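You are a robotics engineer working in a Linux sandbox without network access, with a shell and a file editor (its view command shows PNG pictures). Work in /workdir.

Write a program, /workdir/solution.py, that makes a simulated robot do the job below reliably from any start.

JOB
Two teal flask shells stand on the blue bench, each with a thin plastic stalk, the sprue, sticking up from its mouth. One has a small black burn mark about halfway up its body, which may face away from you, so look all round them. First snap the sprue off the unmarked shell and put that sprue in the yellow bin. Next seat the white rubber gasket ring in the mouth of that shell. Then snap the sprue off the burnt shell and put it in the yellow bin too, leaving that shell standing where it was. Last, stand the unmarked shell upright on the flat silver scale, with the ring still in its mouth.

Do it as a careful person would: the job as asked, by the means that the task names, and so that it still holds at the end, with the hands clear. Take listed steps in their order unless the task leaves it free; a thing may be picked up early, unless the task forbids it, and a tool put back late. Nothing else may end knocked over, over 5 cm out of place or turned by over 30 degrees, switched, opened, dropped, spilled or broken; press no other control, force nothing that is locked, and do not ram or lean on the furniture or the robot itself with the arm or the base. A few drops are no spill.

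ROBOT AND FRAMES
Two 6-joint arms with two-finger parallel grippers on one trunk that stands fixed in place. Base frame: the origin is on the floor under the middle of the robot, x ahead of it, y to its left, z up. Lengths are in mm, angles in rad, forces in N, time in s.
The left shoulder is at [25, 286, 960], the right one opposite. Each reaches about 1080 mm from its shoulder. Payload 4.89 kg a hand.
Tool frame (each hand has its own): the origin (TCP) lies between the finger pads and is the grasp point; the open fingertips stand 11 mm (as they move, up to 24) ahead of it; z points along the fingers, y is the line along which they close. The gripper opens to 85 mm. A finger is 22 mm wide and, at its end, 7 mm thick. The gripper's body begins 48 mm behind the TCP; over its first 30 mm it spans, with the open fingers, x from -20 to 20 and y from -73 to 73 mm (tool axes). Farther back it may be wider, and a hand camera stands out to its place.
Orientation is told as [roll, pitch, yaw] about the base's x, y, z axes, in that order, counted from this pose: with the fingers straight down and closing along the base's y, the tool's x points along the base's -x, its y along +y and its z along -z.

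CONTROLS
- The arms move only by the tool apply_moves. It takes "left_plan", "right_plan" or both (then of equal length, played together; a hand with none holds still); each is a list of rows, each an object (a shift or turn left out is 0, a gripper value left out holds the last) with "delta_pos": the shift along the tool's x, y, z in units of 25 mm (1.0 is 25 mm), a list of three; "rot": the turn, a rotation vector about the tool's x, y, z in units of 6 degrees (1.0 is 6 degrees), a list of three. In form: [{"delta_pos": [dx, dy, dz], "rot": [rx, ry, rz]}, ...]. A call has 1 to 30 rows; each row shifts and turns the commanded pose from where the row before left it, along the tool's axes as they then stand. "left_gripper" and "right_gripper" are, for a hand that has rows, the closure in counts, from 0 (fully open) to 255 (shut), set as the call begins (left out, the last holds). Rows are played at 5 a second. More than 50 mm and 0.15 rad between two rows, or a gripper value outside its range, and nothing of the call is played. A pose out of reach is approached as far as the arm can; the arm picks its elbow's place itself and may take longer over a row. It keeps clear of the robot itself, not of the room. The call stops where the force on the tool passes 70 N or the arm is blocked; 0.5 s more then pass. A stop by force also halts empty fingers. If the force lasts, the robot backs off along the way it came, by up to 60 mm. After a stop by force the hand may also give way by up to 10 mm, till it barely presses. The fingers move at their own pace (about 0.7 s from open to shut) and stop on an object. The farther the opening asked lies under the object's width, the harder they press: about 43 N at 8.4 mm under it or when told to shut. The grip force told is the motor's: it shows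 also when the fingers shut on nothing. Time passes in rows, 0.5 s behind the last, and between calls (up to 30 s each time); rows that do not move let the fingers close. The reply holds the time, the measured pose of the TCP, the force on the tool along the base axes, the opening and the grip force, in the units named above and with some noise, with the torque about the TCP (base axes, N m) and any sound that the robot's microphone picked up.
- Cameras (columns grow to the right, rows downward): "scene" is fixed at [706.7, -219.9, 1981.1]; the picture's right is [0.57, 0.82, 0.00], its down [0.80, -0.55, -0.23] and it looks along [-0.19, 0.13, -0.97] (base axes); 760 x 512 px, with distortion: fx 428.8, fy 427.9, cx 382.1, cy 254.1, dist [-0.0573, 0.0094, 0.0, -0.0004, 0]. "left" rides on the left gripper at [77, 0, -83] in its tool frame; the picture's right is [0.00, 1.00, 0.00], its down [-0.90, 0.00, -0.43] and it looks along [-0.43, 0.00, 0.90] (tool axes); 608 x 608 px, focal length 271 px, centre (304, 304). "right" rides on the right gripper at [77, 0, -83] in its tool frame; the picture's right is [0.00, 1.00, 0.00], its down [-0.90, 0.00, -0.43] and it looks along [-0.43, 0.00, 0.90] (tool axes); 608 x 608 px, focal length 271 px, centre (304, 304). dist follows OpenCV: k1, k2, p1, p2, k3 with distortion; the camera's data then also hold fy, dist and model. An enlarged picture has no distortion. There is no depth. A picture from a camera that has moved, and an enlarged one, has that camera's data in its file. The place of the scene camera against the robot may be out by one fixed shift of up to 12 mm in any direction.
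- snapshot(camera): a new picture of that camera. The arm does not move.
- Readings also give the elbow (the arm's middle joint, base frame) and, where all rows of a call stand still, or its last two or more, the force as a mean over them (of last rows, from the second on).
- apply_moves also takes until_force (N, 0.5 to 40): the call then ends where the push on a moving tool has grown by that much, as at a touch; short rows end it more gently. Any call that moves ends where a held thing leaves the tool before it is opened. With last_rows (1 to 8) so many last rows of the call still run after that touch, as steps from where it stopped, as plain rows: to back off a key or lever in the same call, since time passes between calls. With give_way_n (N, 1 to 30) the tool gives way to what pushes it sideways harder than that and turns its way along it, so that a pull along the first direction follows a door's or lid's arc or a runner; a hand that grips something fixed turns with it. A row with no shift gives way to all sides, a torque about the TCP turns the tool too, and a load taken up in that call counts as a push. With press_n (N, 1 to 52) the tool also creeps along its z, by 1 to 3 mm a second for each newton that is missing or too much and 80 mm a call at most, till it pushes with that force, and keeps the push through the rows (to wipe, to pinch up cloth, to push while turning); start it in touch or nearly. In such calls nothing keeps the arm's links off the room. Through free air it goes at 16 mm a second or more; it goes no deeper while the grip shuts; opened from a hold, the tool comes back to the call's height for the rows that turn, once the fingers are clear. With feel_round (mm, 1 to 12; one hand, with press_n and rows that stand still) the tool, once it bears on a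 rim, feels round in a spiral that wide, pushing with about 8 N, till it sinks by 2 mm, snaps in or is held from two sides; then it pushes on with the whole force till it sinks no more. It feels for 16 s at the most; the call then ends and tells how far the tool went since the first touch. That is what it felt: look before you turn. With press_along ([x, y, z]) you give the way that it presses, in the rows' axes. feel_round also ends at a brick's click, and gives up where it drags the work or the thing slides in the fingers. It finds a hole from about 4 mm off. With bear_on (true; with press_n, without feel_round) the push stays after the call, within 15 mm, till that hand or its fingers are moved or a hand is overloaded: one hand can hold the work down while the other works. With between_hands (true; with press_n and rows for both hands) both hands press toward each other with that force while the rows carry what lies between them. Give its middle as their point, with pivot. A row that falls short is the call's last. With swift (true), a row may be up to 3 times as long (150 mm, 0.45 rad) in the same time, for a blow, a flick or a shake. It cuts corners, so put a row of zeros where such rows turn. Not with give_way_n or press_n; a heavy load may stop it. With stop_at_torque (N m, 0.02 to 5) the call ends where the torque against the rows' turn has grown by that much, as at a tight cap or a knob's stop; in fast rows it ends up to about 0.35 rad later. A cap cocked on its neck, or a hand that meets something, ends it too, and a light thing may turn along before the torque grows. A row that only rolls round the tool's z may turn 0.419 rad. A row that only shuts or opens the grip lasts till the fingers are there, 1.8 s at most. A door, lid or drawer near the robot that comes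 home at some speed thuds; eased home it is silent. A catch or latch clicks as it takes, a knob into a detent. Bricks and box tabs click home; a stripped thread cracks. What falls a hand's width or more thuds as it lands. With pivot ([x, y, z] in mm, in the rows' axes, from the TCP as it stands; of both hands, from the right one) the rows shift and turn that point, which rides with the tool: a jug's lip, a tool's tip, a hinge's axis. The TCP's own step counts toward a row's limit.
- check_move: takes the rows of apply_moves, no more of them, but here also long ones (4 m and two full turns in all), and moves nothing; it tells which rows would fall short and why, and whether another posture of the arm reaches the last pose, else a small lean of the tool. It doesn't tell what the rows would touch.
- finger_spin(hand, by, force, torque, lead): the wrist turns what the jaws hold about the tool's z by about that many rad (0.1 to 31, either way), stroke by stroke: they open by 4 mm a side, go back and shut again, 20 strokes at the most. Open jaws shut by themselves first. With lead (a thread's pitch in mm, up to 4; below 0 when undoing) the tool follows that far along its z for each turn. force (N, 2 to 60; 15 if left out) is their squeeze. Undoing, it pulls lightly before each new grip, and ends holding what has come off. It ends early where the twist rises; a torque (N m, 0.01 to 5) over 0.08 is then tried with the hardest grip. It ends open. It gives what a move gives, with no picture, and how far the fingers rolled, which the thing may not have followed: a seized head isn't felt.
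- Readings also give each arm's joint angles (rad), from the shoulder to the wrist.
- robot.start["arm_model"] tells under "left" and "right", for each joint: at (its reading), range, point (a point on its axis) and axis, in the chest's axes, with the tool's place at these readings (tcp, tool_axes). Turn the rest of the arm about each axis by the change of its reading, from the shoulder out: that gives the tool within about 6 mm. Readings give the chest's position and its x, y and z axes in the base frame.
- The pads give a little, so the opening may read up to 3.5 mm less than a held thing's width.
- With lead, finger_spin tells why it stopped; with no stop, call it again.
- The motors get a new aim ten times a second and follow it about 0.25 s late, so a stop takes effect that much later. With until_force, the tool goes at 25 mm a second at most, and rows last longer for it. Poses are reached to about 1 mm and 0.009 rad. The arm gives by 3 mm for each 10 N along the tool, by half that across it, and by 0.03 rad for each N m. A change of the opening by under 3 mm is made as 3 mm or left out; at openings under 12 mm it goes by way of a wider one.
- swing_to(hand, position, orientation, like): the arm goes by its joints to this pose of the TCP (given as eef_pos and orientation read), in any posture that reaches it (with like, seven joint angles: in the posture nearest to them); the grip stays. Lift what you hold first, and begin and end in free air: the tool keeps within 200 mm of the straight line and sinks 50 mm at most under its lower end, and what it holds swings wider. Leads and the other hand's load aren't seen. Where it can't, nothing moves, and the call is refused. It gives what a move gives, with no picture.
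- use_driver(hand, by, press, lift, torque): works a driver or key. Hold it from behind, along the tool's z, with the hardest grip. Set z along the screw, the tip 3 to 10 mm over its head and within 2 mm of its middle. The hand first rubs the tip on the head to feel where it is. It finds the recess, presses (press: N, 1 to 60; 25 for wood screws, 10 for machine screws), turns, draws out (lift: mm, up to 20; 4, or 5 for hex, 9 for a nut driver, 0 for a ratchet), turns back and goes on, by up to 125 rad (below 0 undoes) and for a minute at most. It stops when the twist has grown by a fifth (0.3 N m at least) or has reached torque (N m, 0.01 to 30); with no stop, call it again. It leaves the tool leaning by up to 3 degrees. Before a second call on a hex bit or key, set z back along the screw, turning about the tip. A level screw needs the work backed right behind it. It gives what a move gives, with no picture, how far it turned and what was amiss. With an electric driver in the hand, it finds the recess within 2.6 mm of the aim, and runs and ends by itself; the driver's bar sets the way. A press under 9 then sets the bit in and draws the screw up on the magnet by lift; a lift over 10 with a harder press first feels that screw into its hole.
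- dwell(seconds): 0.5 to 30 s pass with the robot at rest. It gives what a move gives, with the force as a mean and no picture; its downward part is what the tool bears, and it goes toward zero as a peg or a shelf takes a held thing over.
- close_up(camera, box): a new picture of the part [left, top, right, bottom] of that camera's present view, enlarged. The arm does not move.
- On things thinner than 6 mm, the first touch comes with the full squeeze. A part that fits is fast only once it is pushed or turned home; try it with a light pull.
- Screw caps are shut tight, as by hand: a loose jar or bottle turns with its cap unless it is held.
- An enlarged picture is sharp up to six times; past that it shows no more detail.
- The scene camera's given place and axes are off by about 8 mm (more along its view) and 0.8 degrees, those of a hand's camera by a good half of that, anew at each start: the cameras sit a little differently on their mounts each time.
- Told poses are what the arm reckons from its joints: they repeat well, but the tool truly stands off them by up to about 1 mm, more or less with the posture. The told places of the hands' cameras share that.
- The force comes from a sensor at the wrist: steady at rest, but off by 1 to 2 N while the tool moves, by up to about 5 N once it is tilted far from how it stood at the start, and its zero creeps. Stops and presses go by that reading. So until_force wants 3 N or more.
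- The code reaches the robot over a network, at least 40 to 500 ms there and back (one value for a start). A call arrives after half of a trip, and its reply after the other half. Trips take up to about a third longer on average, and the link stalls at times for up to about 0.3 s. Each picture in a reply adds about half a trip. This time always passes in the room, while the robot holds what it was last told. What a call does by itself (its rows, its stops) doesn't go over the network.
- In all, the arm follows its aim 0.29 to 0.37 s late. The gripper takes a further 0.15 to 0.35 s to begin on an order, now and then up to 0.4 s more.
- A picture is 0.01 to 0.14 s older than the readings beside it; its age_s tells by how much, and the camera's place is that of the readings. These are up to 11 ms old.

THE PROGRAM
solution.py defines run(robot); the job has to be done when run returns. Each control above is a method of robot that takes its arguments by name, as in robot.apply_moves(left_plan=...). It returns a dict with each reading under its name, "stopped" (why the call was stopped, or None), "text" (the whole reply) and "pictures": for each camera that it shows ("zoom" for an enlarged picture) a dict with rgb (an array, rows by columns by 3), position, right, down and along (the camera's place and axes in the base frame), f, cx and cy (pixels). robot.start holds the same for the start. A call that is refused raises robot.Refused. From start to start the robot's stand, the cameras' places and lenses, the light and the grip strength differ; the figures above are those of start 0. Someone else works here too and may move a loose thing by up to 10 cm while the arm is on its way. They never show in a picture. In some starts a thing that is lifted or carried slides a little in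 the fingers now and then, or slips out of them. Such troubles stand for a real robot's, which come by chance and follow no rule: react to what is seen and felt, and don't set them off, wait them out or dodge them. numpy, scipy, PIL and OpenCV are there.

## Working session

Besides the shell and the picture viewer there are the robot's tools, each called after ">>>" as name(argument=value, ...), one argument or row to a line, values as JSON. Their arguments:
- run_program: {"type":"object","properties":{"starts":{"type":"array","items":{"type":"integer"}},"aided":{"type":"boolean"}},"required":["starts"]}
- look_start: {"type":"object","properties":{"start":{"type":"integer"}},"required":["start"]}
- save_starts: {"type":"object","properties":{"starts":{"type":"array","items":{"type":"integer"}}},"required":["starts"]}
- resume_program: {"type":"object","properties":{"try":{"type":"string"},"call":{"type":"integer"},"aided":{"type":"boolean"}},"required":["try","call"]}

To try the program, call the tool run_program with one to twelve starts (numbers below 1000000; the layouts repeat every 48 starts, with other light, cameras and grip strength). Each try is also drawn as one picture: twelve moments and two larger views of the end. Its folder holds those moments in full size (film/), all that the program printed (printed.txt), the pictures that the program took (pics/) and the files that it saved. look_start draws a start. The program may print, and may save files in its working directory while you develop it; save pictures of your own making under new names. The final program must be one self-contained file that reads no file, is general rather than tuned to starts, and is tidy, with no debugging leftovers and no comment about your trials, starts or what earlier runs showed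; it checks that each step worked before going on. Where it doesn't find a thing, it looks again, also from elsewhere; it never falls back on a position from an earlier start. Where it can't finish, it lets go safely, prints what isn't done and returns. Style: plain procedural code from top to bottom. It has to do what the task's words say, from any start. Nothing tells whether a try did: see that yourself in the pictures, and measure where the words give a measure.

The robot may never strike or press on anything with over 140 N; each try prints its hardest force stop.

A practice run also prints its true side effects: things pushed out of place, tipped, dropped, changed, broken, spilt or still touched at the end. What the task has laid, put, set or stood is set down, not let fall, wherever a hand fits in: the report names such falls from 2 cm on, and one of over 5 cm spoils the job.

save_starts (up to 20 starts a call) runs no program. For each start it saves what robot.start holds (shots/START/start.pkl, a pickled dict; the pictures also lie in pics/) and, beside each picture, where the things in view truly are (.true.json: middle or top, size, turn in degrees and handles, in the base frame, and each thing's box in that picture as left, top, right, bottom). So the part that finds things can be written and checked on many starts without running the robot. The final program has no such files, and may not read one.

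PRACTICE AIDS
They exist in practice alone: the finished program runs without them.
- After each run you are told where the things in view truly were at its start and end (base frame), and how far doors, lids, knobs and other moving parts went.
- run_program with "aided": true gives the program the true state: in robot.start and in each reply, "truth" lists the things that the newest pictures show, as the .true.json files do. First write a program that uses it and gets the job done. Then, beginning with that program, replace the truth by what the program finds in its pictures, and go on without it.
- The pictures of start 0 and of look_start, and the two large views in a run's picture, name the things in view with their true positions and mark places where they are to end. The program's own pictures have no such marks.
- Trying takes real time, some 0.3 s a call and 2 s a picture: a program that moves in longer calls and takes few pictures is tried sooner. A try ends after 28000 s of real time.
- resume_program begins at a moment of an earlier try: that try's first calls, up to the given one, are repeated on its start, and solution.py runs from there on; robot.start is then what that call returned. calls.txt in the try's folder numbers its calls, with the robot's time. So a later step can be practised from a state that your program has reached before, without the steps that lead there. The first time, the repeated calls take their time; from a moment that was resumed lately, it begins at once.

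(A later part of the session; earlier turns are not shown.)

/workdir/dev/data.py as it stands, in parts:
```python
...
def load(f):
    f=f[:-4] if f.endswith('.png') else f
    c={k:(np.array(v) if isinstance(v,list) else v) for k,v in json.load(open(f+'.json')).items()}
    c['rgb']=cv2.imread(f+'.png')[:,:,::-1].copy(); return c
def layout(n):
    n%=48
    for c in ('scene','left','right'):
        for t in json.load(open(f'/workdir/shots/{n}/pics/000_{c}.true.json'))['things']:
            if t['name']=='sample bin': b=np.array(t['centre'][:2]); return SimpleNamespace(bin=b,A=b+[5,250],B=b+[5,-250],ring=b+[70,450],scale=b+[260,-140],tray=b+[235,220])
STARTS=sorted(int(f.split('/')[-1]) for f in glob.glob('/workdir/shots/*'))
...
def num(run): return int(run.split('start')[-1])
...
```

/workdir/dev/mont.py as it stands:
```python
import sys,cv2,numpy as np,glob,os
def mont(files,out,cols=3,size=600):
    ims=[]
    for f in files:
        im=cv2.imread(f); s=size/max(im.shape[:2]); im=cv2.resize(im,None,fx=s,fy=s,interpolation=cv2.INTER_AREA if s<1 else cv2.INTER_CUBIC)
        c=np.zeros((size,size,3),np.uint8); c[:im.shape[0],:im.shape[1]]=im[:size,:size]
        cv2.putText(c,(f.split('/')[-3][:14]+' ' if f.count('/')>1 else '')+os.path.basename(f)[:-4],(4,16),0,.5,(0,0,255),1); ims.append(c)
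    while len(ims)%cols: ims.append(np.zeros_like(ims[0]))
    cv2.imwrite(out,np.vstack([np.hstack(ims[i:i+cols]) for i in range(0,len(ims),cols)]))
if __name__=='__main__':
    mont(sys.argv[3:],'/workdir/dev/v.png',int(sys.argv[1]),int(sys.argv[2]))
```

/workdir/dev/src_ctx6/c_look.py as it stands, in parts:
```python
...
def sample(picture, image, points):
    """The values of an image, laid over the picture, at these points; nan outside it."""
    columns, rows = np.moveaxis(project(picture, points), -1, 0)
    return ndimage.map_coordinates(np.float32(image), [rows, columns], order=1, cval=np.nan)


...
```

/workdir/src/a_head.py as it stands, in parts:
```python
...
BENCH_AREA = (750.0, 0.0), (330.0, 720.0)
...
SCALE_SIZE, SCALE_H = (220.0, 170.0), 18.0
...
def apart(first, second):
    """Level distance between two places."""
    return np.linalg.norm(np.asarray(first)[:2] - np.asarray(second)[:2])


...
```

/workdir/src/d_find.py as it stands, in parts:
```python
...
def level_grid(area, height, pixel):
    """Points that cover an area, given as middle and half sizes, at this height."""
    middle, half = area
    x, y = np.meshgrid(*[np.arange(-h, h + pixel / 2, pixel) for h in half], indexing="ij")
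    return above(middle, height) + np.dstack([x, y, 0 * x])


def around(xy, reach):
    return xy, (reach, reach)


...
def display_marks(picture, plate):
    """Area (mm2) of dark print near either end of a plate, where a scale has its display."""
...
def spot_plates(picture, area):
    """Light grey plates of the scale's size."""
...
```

>>> run_program(
  starts=[200,201,202,203,204,205,206,207,208,209,210,211],
)

```text
start 200: the program ran to its end; ended at 489 s after 214 calls; force stops 0; side effects: none; picture: runs/062_start200/film.png
truly, at the start (base frame, mm): untrimmed flask shell middle [635.0, 226.0, 903.0], turned -90.0 degrees; sprue middle [635.0, 250.0, 1102.0], turned -90.0 degrees; sample bin middle [630.0, 0.0, 782.0], turned 0.0 degrees; gasket ring middle [700.0, 450.0, 723.0]; shell top [635.0, 250.0, 1067.0], turned -90.0 degrees; flask shell with a black burn mark middle [635.0, -274.0, 903.0], turned -90.0 degrees; sprue middle [635.0, -250.0, 1102.0], turned -90.0 degrees; bench scale middle [890.0, -140.0, 729.0], turned -90.0 degrees
truly, at the end (base frame, mm): untrimmed flask shell middle [890.0, -165.0, 921.0], turned -90.0 degrees; sprue middle [601.0, -22.0, 727.0], turned 174.0 degrees; sample bin middle [630.0, 0.0, 782.0], turned 0.0 degrees; gasket ring middle [890.0, -140.0, 1089.0]; shell top [890.0, -140.0, 1085.0], turned -90.0 degrees; flask shell with a black burn mark middle [635.0, -274.0, 903.0], turned -90.0 degrees; sprue middle [609.0, 26.0, 731.0], turned 134.0 degrees; bench scale middle [890.0, -140.0, 729.0], turned -90.0 degrees
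truly, parts that move: power switch of the foil press turns from 0 (shut) to 90 (open) degrees: 90 at the start, 90 to 90 on the way, 90 at the end; air valve of the foil press turns from 90 (shut) to 0 (open) degrees: 0 at the start, 0 to 0 on the way, 0 at the end; bench scale tare button slides from 0 (shut) to 2 (open) mm: -0 at the start, -0 to -0 on the way, -0 at the end; stamp button of the foil press slides from 0 (shut) to 6 (open) mm: -0 at the start, -0 to -0 on the way, -0 at the end; dwell switch of the foil press turns from 0 (shut) to 90 (open) degrees: 0 at the start, 0 to 0 on the way, 0 at the end; stop button of the foil press slides from 0 (shut) to 6 (open) mm: -0 at the start, -0 to -0 on the way, -0 at the end; heat switch of the foil press turns from 0 (shut) to 90 (open) degrees: 90 at the start, 90 to 90 on the way, 90 at the end; heated die of the foil press slides from 0 (shut) to 56 (open) mm: -0 at the start, -0 to -0 on the way, -0 at the end
The job is done.

start 201: the program ran to its end; ended at 526 s after 249 calls; force stops 0; side effects: none; picture: runs/062_start201/film.png
truly, at the start (base frame, mm): untrimmed flask shell middle [635.0, 126.0, 903.0], turned -90.0 degrees; sprue middle [635.0, 150.0, 1102.0], turned -90.0 degrees; sample bin middle [630.0, -100.0, 782.0], turned 0.0 degrees; gasket ring middle [700.0, 350.0, 723.0]; shell top [635.0, 150.0, 1067.0], turned -90.0 degrees; flask shell with a black burn mark middle [635.0, -374.0, 903.0], turned -90.0 degrees; sprue middle [635.0, -350.0, 1102.0], turned -90.0 degrees; bench scale middle [890.0, -240.0, 729.0], turned -90.0 degrees
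truly, at the end (base frame, mm): untrimmed flask shell middle [886.0, -264.0, 921.0], turned -106.0 degrees; sprue middle [607.0, -120.0, 727.0], turned -178.0 degrees; sample bin middle [630.0, -100.0, 782.0], turned 0.0 degrees; gasket ring middle [892.0, -241.0, 1090.0]; shell top [892.0, -241.0, 1085.0], turned -106.0 degrees; flask shell with a black burn mark middle [635.0, -374.0, 903.0], turned -90.0 degrees; sprue middle [605.0, -73.0, 727.0], turned 94.0 degrees; bench scale middle [890.0, -240.0, 729.0], turned -90.0 degrees
truly, parts that move: power switch of the foil press turns from 0 (shut) to 90 (open) degrees: 90 at the start, 90 to 90 on the way, 90 at the end; air valve of the foil press turns from 90 (shut) to 0 (open) degrees: 0 at the start, 0 to 0 on the way, 0 at the end; bench scale tare button slides from 0 (shut) to 2 (open) mm: -0 at the start, -0 to -0 on the way, -0 at the end; stamp button of the foil press slides from 0 (shut) to 6 (open) mm: -0 at the start, -0 to -0 on the way, -0 at the end; dwell switch of the foil press turns from 0 (shut) to 90 (open) degrees: 0 at the start, 0 to 0 on the way, 0 at the end; stop button of the foil press slides from 0 (shut) to 6 (open) mm: -0 at the start, -0 to -0 on the way, -0 at the end; heat switch of the foil press turns from 0 (shut) to 90 (open) degrees: 90 at the start, 90 to 90 on the way, 90 at the end
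The job is done.

start 202: the program ran to its end; ended at 383 s after 218 calls; force stops 0; side effects: none; picture: runs/062_start202/film.png
truly, at the start (base frame, mm): untrimmed flask shell middle [585.0, 126.0, 903.0], turned -90.0 degrees; sprue middle [585.0, 150.0, 1102.0], turned -90.0 degrees; sample bin middle [580.0, -100.0, 782.0], turned 0.0 degrees; gasket ring middle [650.0, 350.0, 723.0]; shell top [585.0, 150.0, 1067.0], turned -90.0 degrees; flask shell with a black burn mark middle [585.0, -374.0, 903.0], turned -90.0 degrees; sprue middle [585.0, -350.0, 1102.0], turned -90.0 degrees; bench scale middle [840.0, -240.0, 729.0], turned -90.0 degrees
truly, at the end (base frame, mm): untrimmed flask shell middle [839.0, -261.0, 921.0], turned -89.0 degrees; sprue middle [554.0, -124.0, 727.0], turned 177.0 degrees; sample bin middle [580.0, -100.0, 782.0], turned 0.0 degrees; gasket ring middle [839.0, -237.0, 1089.0]; shell top [839.0, -237.0, 1085.0], turned -89.0 degrees; flask shell with a black burn mark middle [586.0, -373.0, 903.0], turned -91.0 degrees; sprue middle [554.0, -92.0, 735.0], turned 124.0 degrees; bench scale middle [840.0, -240.0, 729.0], turned -90.0 degrees
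truly, parts that move: power switch of the foil press turns from 0 (shut) to 90 (open) degrees: 90 at the start, 90 to 90 on the way, 90 at the end; air valve of the foil press turns from 90 (shut) to 0 (open) degrees: 0 at the start, 0 to 0 on the way, 0 at the end; bench scale tare button slides from 0 (shut) to 2 (open) mm: -0 at the start, -0 to -0 on the way, -0 at the end; stamp button of the foil press slides from 0 (shut) to 6 (open) mm: -0 at the start, -0 to -0 on the way, -0 at the end; dwell switch of the foil press turns from 0 (shut) to 90 (open) degrees: 0 at the start, 0 to 0 on the way, 0 at the end; stop button of the foil press slides from 0 (shut) to 6 (open) mm: -0 at the start, -0 to -0 on the way, -0 at the end; heat switch of the foil press turns from 0 (shut) to 90 (open) degrees: 90 at the start, 90 to 90 on the way, 90 at the end
The job is done.

start 203: the program ran to its end; ended at 526 s after 268 calls; force stops 0; side effects: none; picture: runs/062_start203/film.png
truly, at the start (base frame, mm): untrimmed flask shell middle [585.0, 176.0, 903.0], turned -90.0 degrees; sprue middle [585.0, 200.0, 1102.0], turned -90.0 degrees; sample bin middle [580.0, -50.0, 782.0], turned 0.0 degrees; gasket ring middle [650.0, 400.0, 723.0]; shell top [585.0, 200.0, 1067.0], turned -90.0 degrees; flask shell with a black burn mark middle [585.0, -324.0, 903.0], turned -90.0 degrees; sprue middle [585.0, -300.0, 1102.0], turned -90.0 degrees; bench scale middle [840.0, -190.0, 729.0], turned -90.0 degrees
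truly, at the end (base frame, mm): untrimmed flask shell middle [838.0, -209.0, 921.0], turned -96.0 degrees; sprue middle [549.0, -74.0, 727.0], turned 172.0 degrees; sample bin middle [580.0, -50.0, 782.0], turned 0.0 degrees; gasket ring middle [840.0, -185.0, 1089.0]; shell top [840.0, -185.0, 1085.0], turned -96.0 degrees; flask shell with a black burn mark middle [585.0, -324.0, 903.0], turned -90.0 degrees; sprue middle [549.0, -45.0, 736.0], turned 128.0 degrees; bench scale middle [840.0, -190.0, 729.0], turned -90.0 degrees
truly, parts that move: power switch of the foil press turns from 0 (shut) to 90 (open) degrees: 90 at the start, 90 to 90 on the way, 90 at the end; air valve of the foil press turns from 90 (shut) to 0 (open) degrees: 0 at the start, 0 to 0 on the way, 0 at the end; stamp button of the foil press slides from 0 (shut) to 6 (open) mm: -0 at the start, -0 to -0 on the way, -0 at the end; dwell switch of the foil press turns from 0 (shut) to 90 (open) degrees: 0 at the start, 0 to 0 on the way, 0 at the end; stop button of the foil press slides from 0 (shut) to 6 (open) mm: -0 at the start, -0 to -0 on the way, -0 at the end; bench scale tare button slides from 0 (shut) to 2 (open) mm: -0 at the start, -0 to -0 on the way, -0 at the end; heat switch of the foil press turns from 0 (shut) to 90 (open) degrees: 90 at the start, 90 to 90 on the way, 90 at the end
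The job is done.

start 204: the program ran to its end; ended at 395 s after 221 calls; force stops 0; side effects: none; picture: runs/062_start204/film.png
truly, at the start (base frame, mm): untrimmed flask shell middle [635.0, 176.0, 903.0], turned -90.0 degrees; sprue middle [635.0, 200.0, 1102.0], turned -90.0 degrees; sample bin middle [630.0, -50.0, 782.0], turned 0.0 degrees; gasket ring middle [700.0, 400.0, 723.0]; shell top [635.0, 200.0, 1067.0], turned -90.0 degrees; flask shell with a black burn mark middle [635.0, -324.0, 903.0], turned -90.0 degrees; sprue middle [635.0, -300.0, 1102.0], turned -90.0 degrees; bench scale middle [890.0, -190.0, 729.0], turned -90.0 degrees
truly, at the end (base frame, mm): untrimmed flask shell middle [890.0, -210.0, 921.0], turned -94.0 degrees; sprue middle [611.0, -76.0, 727.0], turned -175.0 degrees; sample bin middle [630.0, -50.0, 782.0], turned 0.0 degrees; gasket ring middle [892.0, -186.0, 1089.0]; shell top [892.0, -186.0, 1085.0], turned -94.0 degrees; flask shell with a black burn mark middle [635.0, -325.0, 903.0], turned -90.0 degrees; sprue middle [607.0, -46.0, 735.0], turned 135.0 degrees; bench scale middle [890.0, -190.0, 729.0], turned -90.0 degrees
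truly, parts that move: power switch of the foil press turns from 0 (shut) to 90 (open) degrees: 90 at the start, 90 to 90 on the way, 90 at the end; air valve of the foil press turns from 90 (shut) to 0 (open) degrees: 0 at the start, 0 to 0 on the way, 0 at the end; bench scale tare button slides from 0 (shut) to 2 (open) mm: -0 at the start, -0 to -0 on the way, -0 at the end; stamp button of the foil press slides from 0 (shut) to 6 (open) mm: -0 at the start, -0 to -0 on the way, -0 at the end; dwell switch of the foil press turns from 0 (shut) to 90 (open) degrees: 0 at the start, 0 to 0 on the way, 0 at the end; stop button of the foil press slides from 0 (shut) to 6 (open) mm: -0 at the start, -0 to -0 on the way, -0 at the end; heat switch of the foil press turns from 0 (shut) to 90 (open) degrees: 90 at the start, 90 to 90 on the way, 90 at the end; heated die of the foil press slides from 0 (shut) to 56 (open) mm: -0 at the start, -0 to -0 on the way, -0 at the end
The job is done.

start 205: the program ran to its end; ended at 417 s after 215 calls; force stops 0; side effects: none; picture: runs/062_start205/film.png
truly, at the start (base frame, mm): untrimmed flask shell middle [635.0, 226.0, 903.0], turned -90.0 degrees; sprue middle [635.0, 250.0, 1102.0], turned -90.0 degrees; sample bin middle [630.0, 0.0, 782.0], turned 0.0 degrees; gasket ring middle [700.0, 450.0, 723.0]; shell top [635.0, 250.0, 1067.0], turned -90.0 degrees; flask shell with a black burn mark middle [635.0, -274.0, 903.0], turned -90.0 degrees; sprue middle [635.0, -250.0, 1102.0], turned -90.0 degrees; bench scale middle [890.0, -140.0, 729.0], turned -90.0 degrees
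truly, at the end (base frame, mm): untrimmed flask shell middle [885.0, -162.0, 921.0], turned -105.0 degrees; sprue middle [592.0, -14.0, 727.0], turned 169.0 degrees; sample bin middle [630.0, 0.0, 782.0], turned 0.0 degrees; gasket ring middle [891.0, -138.0, 1089.0]; shell top [891.0, -138.0, 1085.0], turned -105.0 degrees; flask shell with a black burn mark middle [635.0, -274.0, 903.0], turned -90.0 degrees; sprue middle [598.0, 15.0, 734.0], turned 115.0 degrees; bench scale middle [890.0, -140.0, 729.0], turned -90.0 degrees
truly, parts that move: power switch of the foil press turns from 0 (shut) to 90 (open) degrees: 90 at the start, 90 to 90 on the way, 90 at the end; air valve of the foil press turns from 90 (shut) to 0 (open) degrees: 0 at the start, 0 to 0 on the way, 0 at the end; stamp button of the foil press slides from 0 (shut) to 6 (open) mm: -0 at the start, -0 to -0 on the way, -0 at the end; dwell switch of the foil press turns from 0 (shut) to 90 (open) degrees: 0 at the start, 0 to 0 on the way, 0 at the end; stop button of the foil press slides from 0 (shut) to 6 (open) mm: -0 at the start, -0 to -0 on the way, -0 at the end; bench scale tare button slides from 0 (shut) to 2 (open) mm: -0 at the start, -0 to -0 on the way, -0 at the end; heat switch of the foil press turns from 0 (shut) to 90 (open) degrees: 90 at the start, 90 to 90 on the way, 90 at the end
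The job is done.

start 206: the program ran to its end; ended at 444 s after 215 calls; force stops 0; side effects: none; picture: runs/062_start206/film.png
truly, at the start (base frame, mm): untrimmed flask shell middle [635.0, 126.0, 903.0], turned -90.0 degrees; sprue middle [635.0, 150.0, 1102.0], turned -90.0 degrees; sample bin middle [630.0, -100.0, 782.0], turned 0.0 degrees; gasket ring middle [700.0, 350.0, 723.0]; shell top [635.0, 150.0, 1067.0], turned -90.0 degrees; flask shell with a black burn mark middle [635.0, -374.0, 903.0], turned -90.0 degrees; sprue middle [635.0, -350.0, 1102.0], turned -90.0 degrees; bench scale middle [890.0, -240.0, 729.0], turned -90.0 degrees
truly, at the end (base frame, mm): untrimmed flask shell middle [887.0, -264.0, 921.0], turned -105.0 degrees; sprue middle [606.0, -119.0, 727.0], turned -176.0 degrees; sample bin middle [630.0, -100.0, 782.0], turned 0.0 degrees; gasket ring middle [893.0, -241.0, 1089.0]; shell top [893.0, -241.0, 1085.0], turned -105.0 degrees; flask shell with a black burn mark middle [634.0, -375.0, 903.0], turned -91.0 degrees; sprue middle [606.0, -71.0, 727.0], turned 81.0 degrees; bench scale middle [890.0, -240.0, 729.0], turned -90.0 degrees
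truly, parts that move: power switch of the foil press turns from 0 (shut) to 90 (open) degrees: 90 at the start, 90 to 90 on the way, 90 at the end; air valve of the foil press turns from 90 (shut) to 0 (open) degrees: 0 at the start, 0 to 0 on the way, 0 at the end; bench scale tare button slides from 0 (shut) to 2 (open) mm: -0 at the start, -0 to -0 on the way, -0 at the end; stamp button of the foil press slides from 0 (shut) to 6 (open) mm: -0 at the start, -0 to -0 on the way, -0 at the end; dwell switch of the foil press turns from 0 (shut) to 90 (open) degrees: 0 at the start, 0 to 0 on the way, 0 at the end; stop button of the foil press slides from 0 (shut) to 6 (open) mm: -0 at the start, -0 to -0 on the way, -0 at the end; heat switch of the foil press turns from 0 (shut) to 90 (open) degrees: 90 at the start, 90 to 90 on the way, 90 at the end
The job is done.

start 207: the program ran to its end; ended at 398 s after 211 calls; force stops 0; side effects: none; picture: runs/062_start207/film.png
truly, at the start (base frame, mm): untrimmed flask shell middle [585.0, 126.0, 903.0], turned -90.0 degrees; sprue middle [585.0, 150.0, 1102.0], turned -90.0 degrees; sample bin middle [580.0, -100.0, 782.0], turned 0.0 degrees; gasket ring middle [650.0, 350.0, 723.0]; shell top [585.0, 150.0, 1067.0], turned -90.0 degrees; flask shell with a black burn mark middle [585.0, -374.0, 903.0], turned -90.0 degrees; sprue middle [585.0, -350.0, 1102.0], turned -90.0 degrees; bench scale middle [840.0, -240.0, 729.0], turned -90.0 degrees
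truly, at the end (base frame, mm): untrimmed flask shell middle [838.0, -267.0, 921.0], turned -90.0 degrees; sprue middle [540.0, -115.0, 727.0], turned 166.0 degrees; sample bin middle [580.0, -100.0, 782.0], turned 0.0 degrees; gasket ring middle [838.0, -243.0, 1088.0]; shell top [838.0, -243.0, 1085.0], turned -90.0 degrees; flask shell with a black burn mark middle [585.0, -375.0, 903.0], turned -90.0 degrees; sprue middle [579.0, -86.0, 727.0], turned -179.0 degrees; bench scale middle [840.0, -240.0, 729.0], turned -90.0 degrees
truly, parts that move: power switch of the foil press turns from 0 (shut) to 90 (open) degrees: 90 at the start, 90 to 90 on the way, 90 at the end; air valve of the foil press turns from 90 (shut) to 0 (open) degrees: 0 at the start, 0 to 0 on the way, 0 at the end; bench scale tare button slides from 0 (shut) to 2 (open) mm: -0 at the start, -0 to -0 on the way, -0 at the end; stamp button of the foil press slides from 0 (shut) to 6 (open) mm: -0 at the start, -0 to -0 on the way, -0 at the end; dwell switch of the foil press turns from 0 (shut) to 90 (open) degrees: 0 at the start, 0 to 0 on the way, 0 at the end; stop button of the foil press slides from 0 (shut) to 6 (open) mm: -0 at the start, -0 to -0 on the way, -0 at the end; heat switch of the foil press turns from 0 (shut) to 90 (open) degrees: 90 at the start, 90 to 90 on the way, 90 at the end
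The job is done.

start 208: the program ran to its end; ended at 414 s after 211 calls; force stops 0; side effects: none; picture: runs/062_start208/film.png
truly, at the start (base frame, mm): untrimmed flask shell middle [585.0, 176.0, 903.0], turned -90.0 degrees; sprue middle [585.0, 200.0, 1102.0], turned -90.0 degrees; sample bin middle [580.0, -50.0, 782.0], turned 0.0 degrees; gasket ring middle [650.0, 400.0, 723.0]; shell top [585.0, 200.0, 1067.0], turned -90.0 degrees; flask shell with a black burn mark middle [585.0, -324.0, 903.0], turned -90.0 degrees; sprue middle [585.0, -300.0, 1102.0], turned -90.0 degrees; bench scale middle [840.0, -190.0, 729.0], turned -90.0 degrees
truly, at the end (base frame, mm): untrimmed flask shell middle [840.0, -218.0, 921.0], turned -90.0 degrees; sprue middle [543.0, -68.0, 727.0], turned 170.0 degrees; sample bin middle [580.0, -50.0, 782.0], turned 0.0 degrees; gasket ring middle [840.0, -194.0, 1089.0]; shell top [840.0, -194.0, 1085.0], turned -90.0 degrees; flask shell with a black burn mark middle [585.0, -324.0, 903.0], turned -90.0 degrees; sprue middle [564.0, -30.0, 732.0], turned 109.0 degrees; bench scale middle [840.0, -190.0, 729.0], turned -90.0 degrees
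truly, parts that move: power switch of the foil press turns from 0 (shut) to 90 (open) degrees: 90 at the start, 90 to 90 on the way, 90 at the end; air valve of the foil press turns from 90 (shut) to 0 (open) degrees: 0 at the start, 0 to 0 on the way, 0 at the end; stamp button of the foil press slides from 0 (shut) to 6 (open) mm: -0 at the start, -0 to -0 on the way, -0 at the end; dwell switch of the foil press turns from 0 (shut) to 90 (open) degrees: 0 at the start, 0 to 0 on the way, 0 at the end; stop button of the foil press slides from 0 (shut) to 6 (open) mm: -0 at the start, -0 to -0 on the way, -0 at the end; bench scale tare button slides from 0 (shut) to 2 (open) mm: -0 at the start, -0 to -0 on the way, -0 at the end; heat switch of the foil press turns from 0 (shut) to 90 (open) degrees: 90 at the start, 90 to 90 on the way, 90 at the end
The job is done.

start 209: the program ran to its end; ended at 483 s after 219 calls; force stops 0; side effects: none; picture: runs/062_start209/film.png
truly, at the start (base frame, mm): untrimmed flask shell middle [635.0, 176.0, 903.0], turned -90.0 degrees; sprue middle [635.0, 200.0, 1102.0], turned -90.0 degrees; sample bin middle [630.0, -50.0, 782.0], turned 0.0 degrees; gasket ring middle [700.0, 400.0, 723.0]; shell top [635.0, 200.0, 1067.0], turned -90.0 degrees; flask shell with a black burn mark middle [635.0, -324.0, 903.0], turned -90.0 degrees; sprue middle [635.0, -300.0, 1102.0], turned -90.0 degrees; bench scale middle [890.0, -190.0, 729.0], turned -90.0 degrees
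truly, at the end (base frame, mm): untrimmed flask shell middle [636.0, 176.0, 903.0], turned -90.0 degrees; sprue middle [600.0, -66.0, 727.0], turned -179.0 degrees; sample bin middle [630.0, -50.0, 782.0], turned 0.0 degrees; gasket ring middle [636.0, 200.0, 1071.0]; shell top [635.0, 200.0, 1067.0], turned -90.0 degrees; flask shell with a black burn mark middle [634.0, -324.0, 903.0], turned -90.0 degrees; sprue middle [610.0, -45.0, 733.0], turned 98.0 degrees; bench scale middle [890.0, -190.0, 729.0], turned -90.0 degrees
truly, parts that move: power switch of the foil press turns from 0 (shut) to 90 (open) degrees: 90 at the start, 90 to 90 on the way, 90 at the end; air valve of the foil press turns from 90 (shut) to 0 (open) degrees: 0 at the start, 0 to 0 on the way, 0 at the end; bench scale tare button slides from 0 (shut) to 2 (open) mm: -0 at the start, -0 to -0 on the way, -0 at the end; stamp button of the foil press slides from 0 (shut) to 6 (open) mm: -0 at the start, -0 to -0 on the way, -0 at the end; dwell switch of the foil press turns from 0 (shut) to 90 (open) degrees: 0 at the start, 0 to 0 on the way, 0 at the end; stop button of the foil press slides from 0 (shut) to 6 (open) mm: -0 at the start, -0 to -0 on the way, -0 at the end; heat switch of the foil press turns from 0 (shut) to 90 (open) degrees: 90 at the start, 90 to 90 on the way, 90 at the end
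Stopped because the scale was not found: the unmarked shell is not on the scale.

start 210: the program ran to its end; ended at 409 s after 224 calls; force stops 0; side effects: none; picture: runs/062_start210/film.png
truly, at the start (base frame, mm): untrimmed flask shell middle [635.0, 226.0, 903.0], turned -90.0 degrees; sprue middle [635.0, 250.0, 1102.0], turned -90.0 degrees; sample bin middle [630.0, 0.0, 782.0], turned 0.0 degrees; gasket ring middle [700.0, 450.0, 723.0]; shell top [635.0, 250.0, 1067.0], turned -90.0 degrees; flask shell with a black burn mark middle [635.0, -274.0, 903.0], turned -90.0 degrees; sprue middle [635.0, -250.0, 1102.0], turned -90.0 degrees; bench scale middle [890.0, -140.0, 729.0], turned -90.0 degrees
truly, at the end (base frame, mm): untrimmed flask shell middle [882.0, -162.0, 921.0], turned -106.0 degrees; sprue middle [596.0, -18.0, 727.0], turned 173.0 degrees; sample bin middle [630.0, 0.0, 782.0], turned 0.0 degrees; gasket ring middle [889.0, -138.0, 1089.0]; shell top [889.0, -138.0, 1085.0], turned -106.0 degrees; flask shell with a black burn mark middle [635.0, -274.0, 903.0], turned -90.0 degrees; sprue middle [608.0, 11.0, 733.0], turned 116.0 degrees; bench scale middle [890.0, -140.0, 729.0], turned -90.0 degrees
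truly, parts that move: power switch of the foil press turns from 0 (shut) to 90 (open) degrees: 90 at the start, 90 to 90 on the way, 90 at the end; air valve of the foil press turns from 90 (shut) to 0 (open) degrees: 0 at the start, 0 to 0 on the way, 0 at the end; bench scale tare button slides from 0 (shut) to 2 (open) mm: -0 at the start, -0 to -0 on the way, -0 at the end; stamp button of the foil press slides from 0 (shut) to 6 (open) mm: -0 at the start, -0 to -0 on the way, -0 at the end; dwell switch of the foil press turns from 0 (shut) to 90 (open) degrees: 0 at the start, 0 to 0 on the way, 0 at the end; stop button of the foil press slides from 0 (shut) to 6 (open) mm: -0 at the start, -0 to -0 on the way, -0 at the end; heat switch of the foil press turns from 0 (shut) to 90 (open) degrees: 90 at the start, 90 to 90 on the way, 90 at the end
The job is done.

start 211: the program ran to its end; ended at 421 s after 218 calls; force stops 0; side effects: none; picture: runs/062_start211/film.png
truly, at the start (base frame, mm): untrimmed flask shell middle [635.0, 126.0, 903.0], turned -90.0 degrees; sprue middle [635.0, 150.0, 1102.0], turned -90.0 degrees; sample bin middle [630.0, -100.0, 782.0], turned 0.0 degrees; gasket ring middle [700.0, 350.0, 723.0]; shell top [635.0, 150.0, 1067.0], turned -90.0 degrees; flask shell with a black burn mark middle [635.0, -374.0, 903.0], turned -90.0 degrees; sprue middle [635.0, -350.0, 1102.0], turned -90.0 degrees; bench scale middle [890.0, -240.0, 729.0], turned -90.0 degrees
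truly, at the end (base frame, mm): untrimmed flask shell middle [884.0, -260.0, 921.0], turned -106.0 degrees; sprue middle [596.0, -120.0, 727.0], turned 172.0 degrees; sample bin middle [630.0, -100.0, 782.0], turned 0.0 degrees; gasket ring middle [891.0, -237.0, 1089.0]; shell top [891.0, -237.0, 1085.0], turned -106.0 degrees; flask shell with a black burn mark middle [635.0, -374.0, 903.0], turned -90.0 degrees; sprue middle [601.0, -77.0, 727.0], turned 84.0 degrees; bench scale middle [890.0, -240.0, 729.0], turned -90.0 degrees
truly, parts that move: power switch of the foil press turns from 0 (shut) to 90 (open) degrees: 90 at the start, 90 to 90 on the way, 90 at the end; air valve of the foil press turns from 90 (shut) to 0 (open) degrees: 0 at the start, 0 to 0 on the way, 0 at the end; bench scale tare button slides from 0 (shut) to 2 (open) mm: -0 at the start, -0 to -0 on the way, -0 at the end; stamp button of the foil press slides from 0 (shut) to 6 (open) mm: -0 at the start, -0 to -0 on the way, -0 at the end; dwell switch of the foil press turns from 0 (shut) to 90 (open) degrees: 0 at the start, 0 to 0 on the way, 0 at the end; stop button of the foil press slides from 0 (shut) to 6 (open) mm: -0 at the start, -0 to -0 on the way, -0 at the end; heat switch of the foil press turns from 0 (shut) to 90 (open) degrees: 90 at the start, 90 to 90 on the way, 90 at the end; heated die of the foil press slides from 0 (shut) to 56 (open) mm: -0 at the start, -0 to -0 on the way, -0 at the end
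The job is done.
```

```bash
cd /workdir; cp solution.py dev/solution_062.py; ls runs/062_start209/pics/*.png | tail -22 | xargs -n1 basename | tr '\n' ' '; python3 dev/mont.py 4 400 $(ls runs/062_start209/pics/*.png | tail -12)
```

```text
168_zoom.png 170_left.png 171_zoom.png 177_left.png 179_left.png 183_zoom.png 201_left.png 210_left.png 211_zoom.png 214_scene.png 216_right.png 219_right.png 222_right.png 227_right.png 231_right.png 234_right.png 236_right.png 242_right.png 244_right.png 250_right.png 252_right.png 255_right.png 
```

View /workdir/dev/v.png

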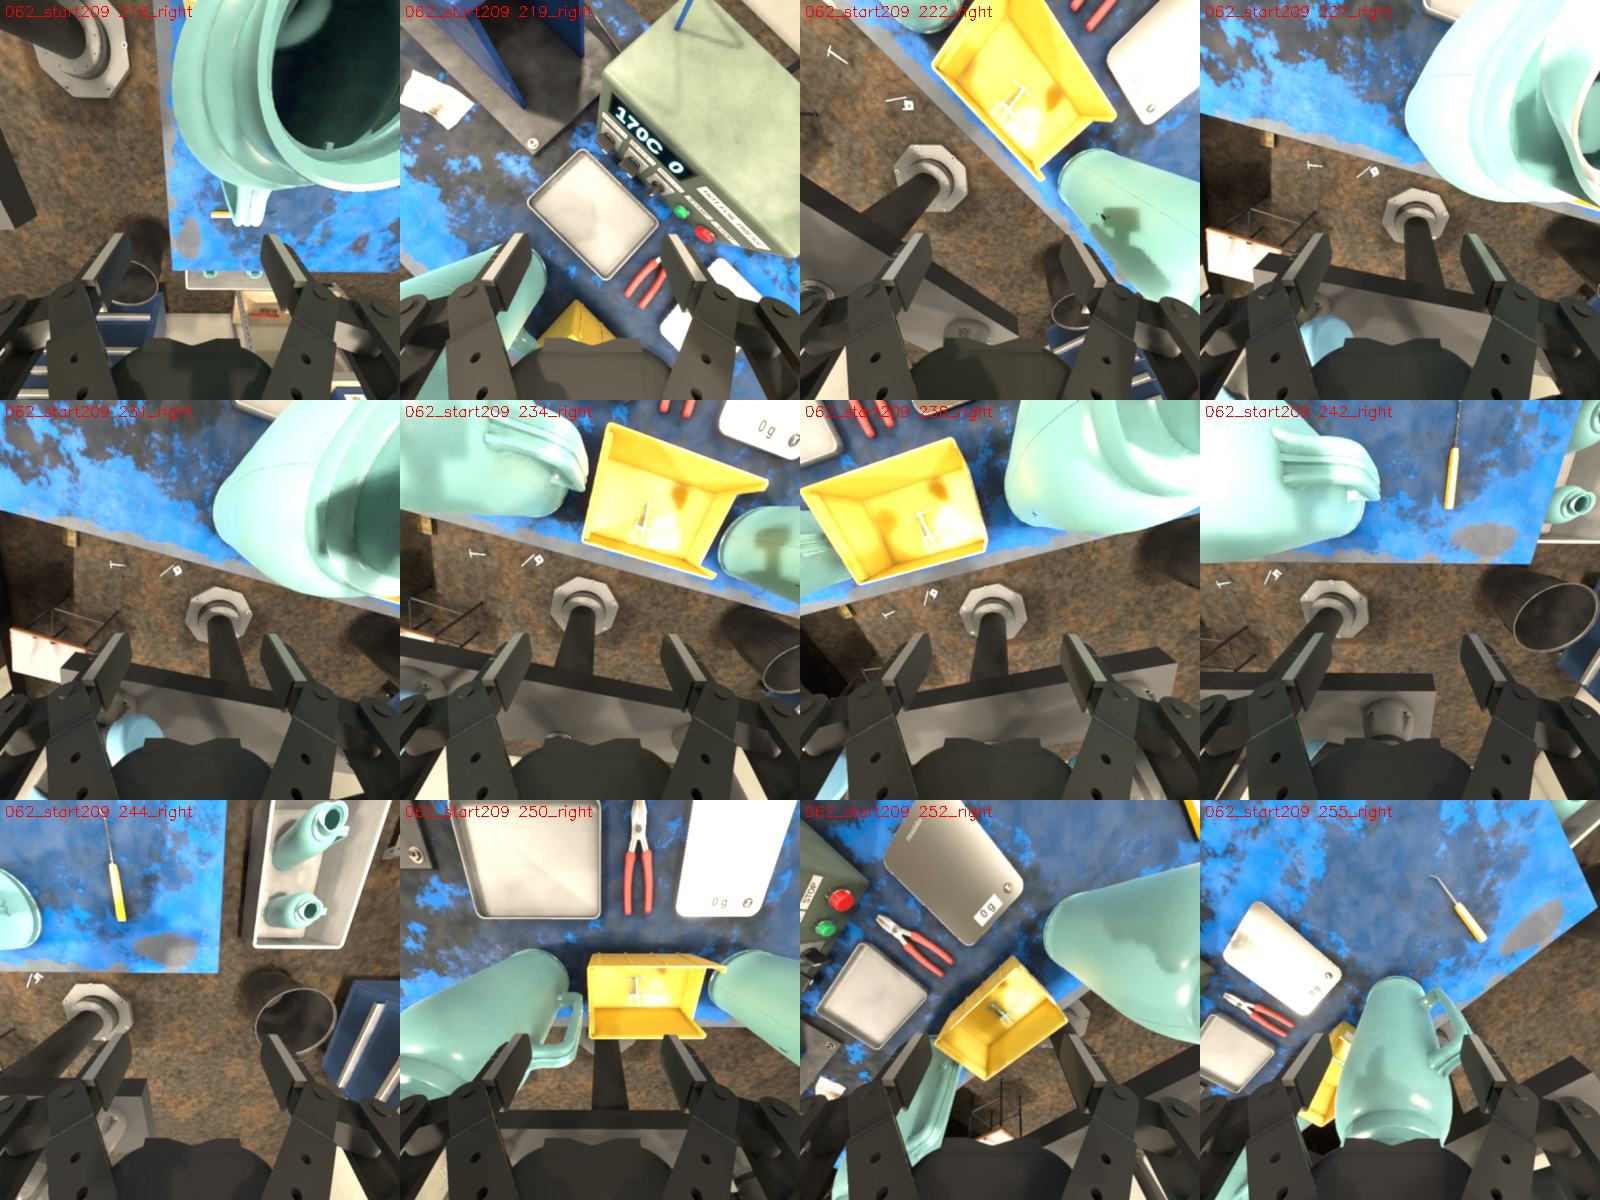

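```bash
cd /workdir; cat > dev/t22.py <<'EOF'
exec(open('/workdir/dev/data.py').read())
d='/workdir/runs/062_start209/pics/'
p=load(d+'214_scene.png')
print([(t.xy.round().tolist(),t.yaw,round(float(t.score),3)) for t in spot_plates(p,BENCH_AREA)])
for n,pl in ((250,(780,50)),(252,(780,-200)),(255,(780,-450))):
    p=load(d+f'{n}_right.png'); print(n,p['position'])
    r=spot_plates(p,around(np.array(pl),0.55*555+30))
    print([(t.xy.round().tolist(),t.yaw,round(float(t.score),3),display_marks(p,t)) for t in r])
    t=SimpleNamespace(xy=np.array([890,-190.]),yaw=0); print('true',display_marks(p,t))
im=cv2.imread(d+'214_scene.png'); cv2.imwrite('/workdir/dev/v.png',cv2.resize(im,None,fx=2,fy=2))
EOF
python3 dev/t22.py; grep -l spot_plates dev/t*.py; grep -l spot_scales dev/t*.py
```

```text
[([582.0, -315.0], np.int64(90), 0.189), ([852.0, 180.0], np.int64(87), 0.18), ([578.0, -40.0], np.int64(90), 0.151), ([609.0, 284.0], np.int64(117), 0.121), ([726.0, 594.0], np.int64(9), 0.097)]
250 [ 781.4   48.2 1139.9]
[([858.0, 163.0], np.int64(90), 0.087, np.float64(0.0))]
true 1.25
252 [ 779.5 -200.5 1141.1]
[([849.0, 135.0], np.int64(0), 0.129, np.float64(8.5))]
true 281.25
255 [ 779.5 -450.4 1140.5]
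[]
true 0.0
dev/t11.py
dev/t17.py
dev/t22.py
dev/trace.py
```

View /workdir/dev/v.png

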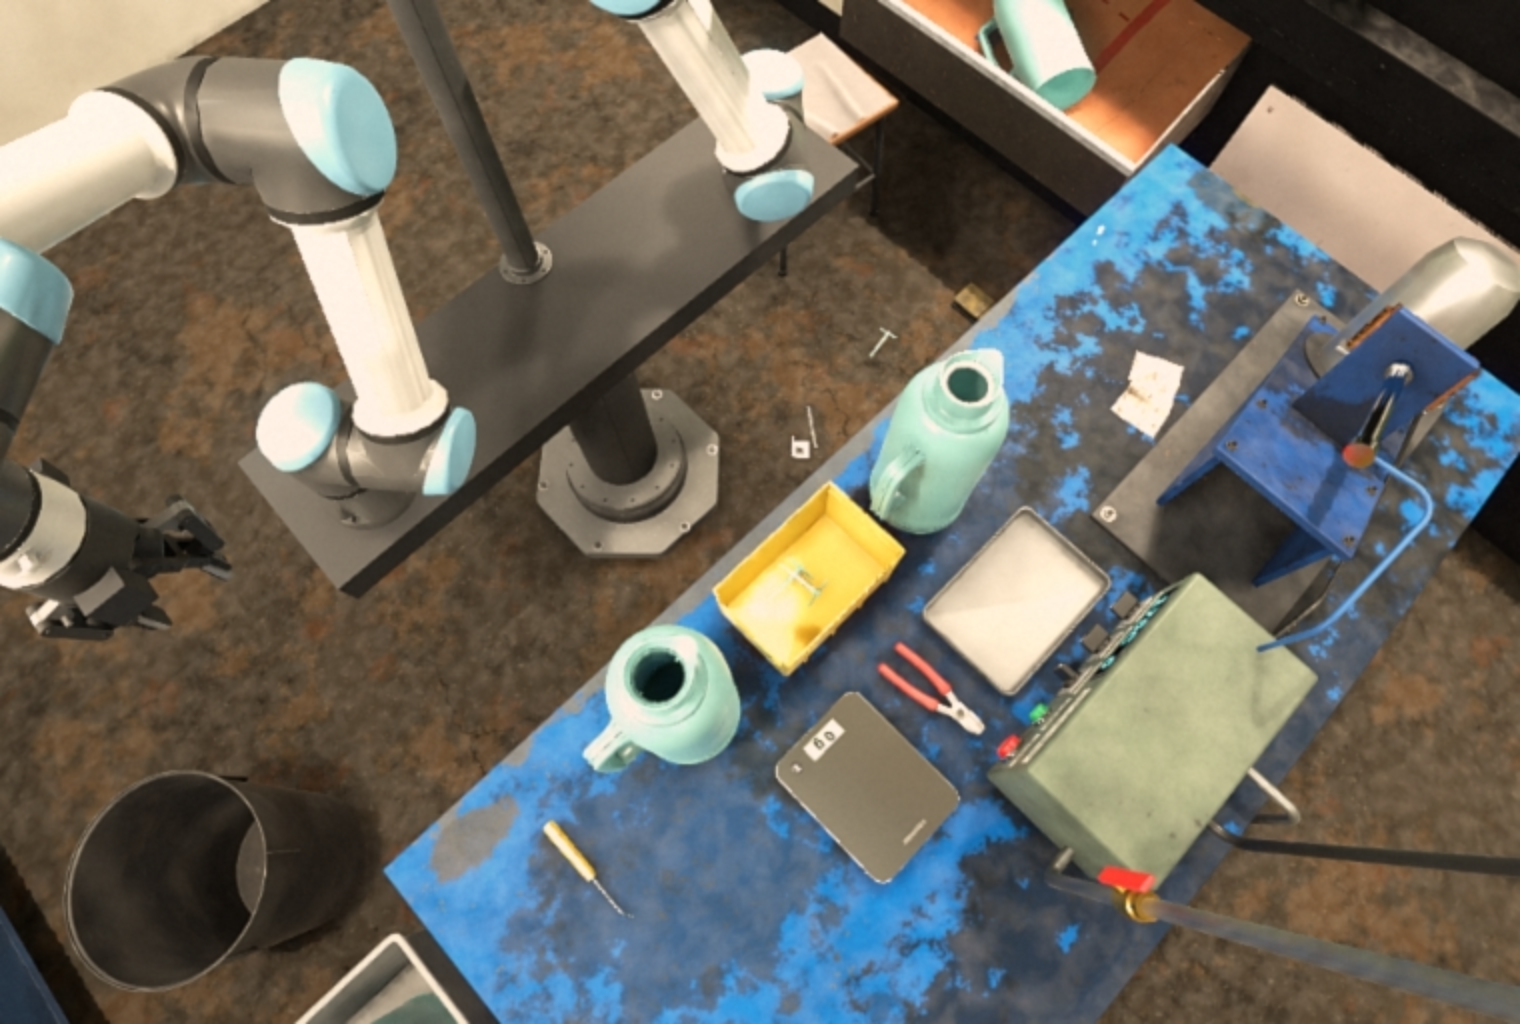

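```bash
cd /workdir; cat dev/t17.py; cat > dev/t23.py <<'EOF'
exec(open('/workdir/dev/data.py').read())
LAY={}
def lay(n):
    return layout(n)
scenes=[];hands=[]
for d in sorted(glob.glob('/workdir/runs/0[3456]*_start*')):
    n=num(d); L=layout(n%48) if True else None
    fs=sorted(glob.glob(d+'/pics/*.png'))
    for i,f in enumerate(fs):
        if f.endswith('_scene.png') and not f.endswith('000_scene.png'): scenes.append((f,n))
        elif f.endswith('_right.png'):
            j=json.load(open(f[:-4]+'.json')); pos=np.array(j['position'])
            if abs(pos[2]-1140)<8: hands.append((f,n,pos))
print(len(scenes),len(hands))
pickle.dump((scenes,hands),open('/workdir/dev/res_scale2.pkl','wb'))
for n in (200,201,202,203,204,209,63): print(n,layout(n).scale)
EOF
python3 dev/t23.py; nproc
```

```text
exec(open('/workdir/dev/data.py').read())
from multiprocessing import Pool
def one(a):
    n,s=a; L=layout(n); P=start(n)['pictures']; rng=np.random.default_rng(n*7+s)
    P={k:(perturb(p,rng) if s else p) for k,p in P.items()}
    g=spot_shells(list(P.values()),BENCH_AREA)
    e=[min([apart(x.xy,t) for x in g[:2]]+[999]) for t in (L.A,L.B)]
    def first(found,t,tol): return next((i for i,x in enumerate(found) if apart(x.xy,t)<tol),9)
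    sc=P['scene']
    return n,s,max(e),min(x.score for x in g[:2]),g[2].score if len(g)>2 else 0,first(spot_bins(sc,BENCH_AREA),L.bin,70),first(spot_rings(sc,BENCH_AREA),L.ring,70),first(spot_plates(sc,BENCH_AREA),L.scale,70)
with Pool(2) as P: a=np.array(P.map(one,[(n,s) for n in STARTS for s in (0,1)]))
for s in (0,1):
    b=a[a[:,1]==s]; print(s,'err',np.percentile(b[:,2],[50,90,100]),'score',b[:,3].min(),'third',b[:,4].max(),[np.bincount(b[:,c].astype(int),minlength=10).tolist() for c in (5,6,7)])
print(a[a[:,2]>40])
189 66
200 [ 890. -140.]
201 [ 890. -240.]
202 [ 840. -240.]
203 [ 840. -190.]
204 [ 890. -190.]
209 [ 890. -190.]
63 [ 840. -240.]
2
```

```bash
cd /workdir; cat > dev/t24.py <<'EOF'
exec(open('/workdir/dev/data.py').read())
from multiprocessing import Pool
scenes,hands=pickle.load(open('/workdir/dev/res_scale2.pkl','rb'))
S={n:f for f,n in scenes}
for n in STARTS:
    S.setdefault(n,f'/workdir/shots/{n}/pics/000_scene.png')
H={}
for f,n,pos in hands:
    if apart(pos,layout(n).scale)<130: H[(n,f.split('/')[-1] if n==209 else '')]=f
print(len(S),len(H))
cells=[]
for n,f in list(S.items()):
    p=load(f); g=level_grid(around(layout(n).scale,160),SCALE_H,3.0)
    im=np.dstack([np.nan_to_num(sample(p,p['rgb'][...,c],g)) for c in (2,1,0)]).astype(np.uint8).copy(); cv2.putText(im,str(n),(0,12),0,0.45,(0,0,255)); cells.append(im)
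for (n,_),f in H.items():
    p=load(f); g=level_grid(around(layout(n).scale,160),SCALE_H,3.0)
    im=np.dstack([np.nan_to_num(sample(p,p['rgb'][...,c],g)) for c in (2,1,0)]).astype(np.uint8).copy(); cv2.putText(im,'h'+str(n),(0,12),0,0.45,(0,255,255)); cells.append(im)
while len(cells)%14: cells.append(cells[0]*0)
cv2.imwrite('/workdir/dev/v.png',np.vstack([np.hstack(cells[i:i+14]) for i in range(0,len(cells),14)]))
pickle.dump((S,H),open('/workdir/dev/res_scale3.pkl','wb'))
EOF
python3 dev/t24.py
```

```text
85 54
```

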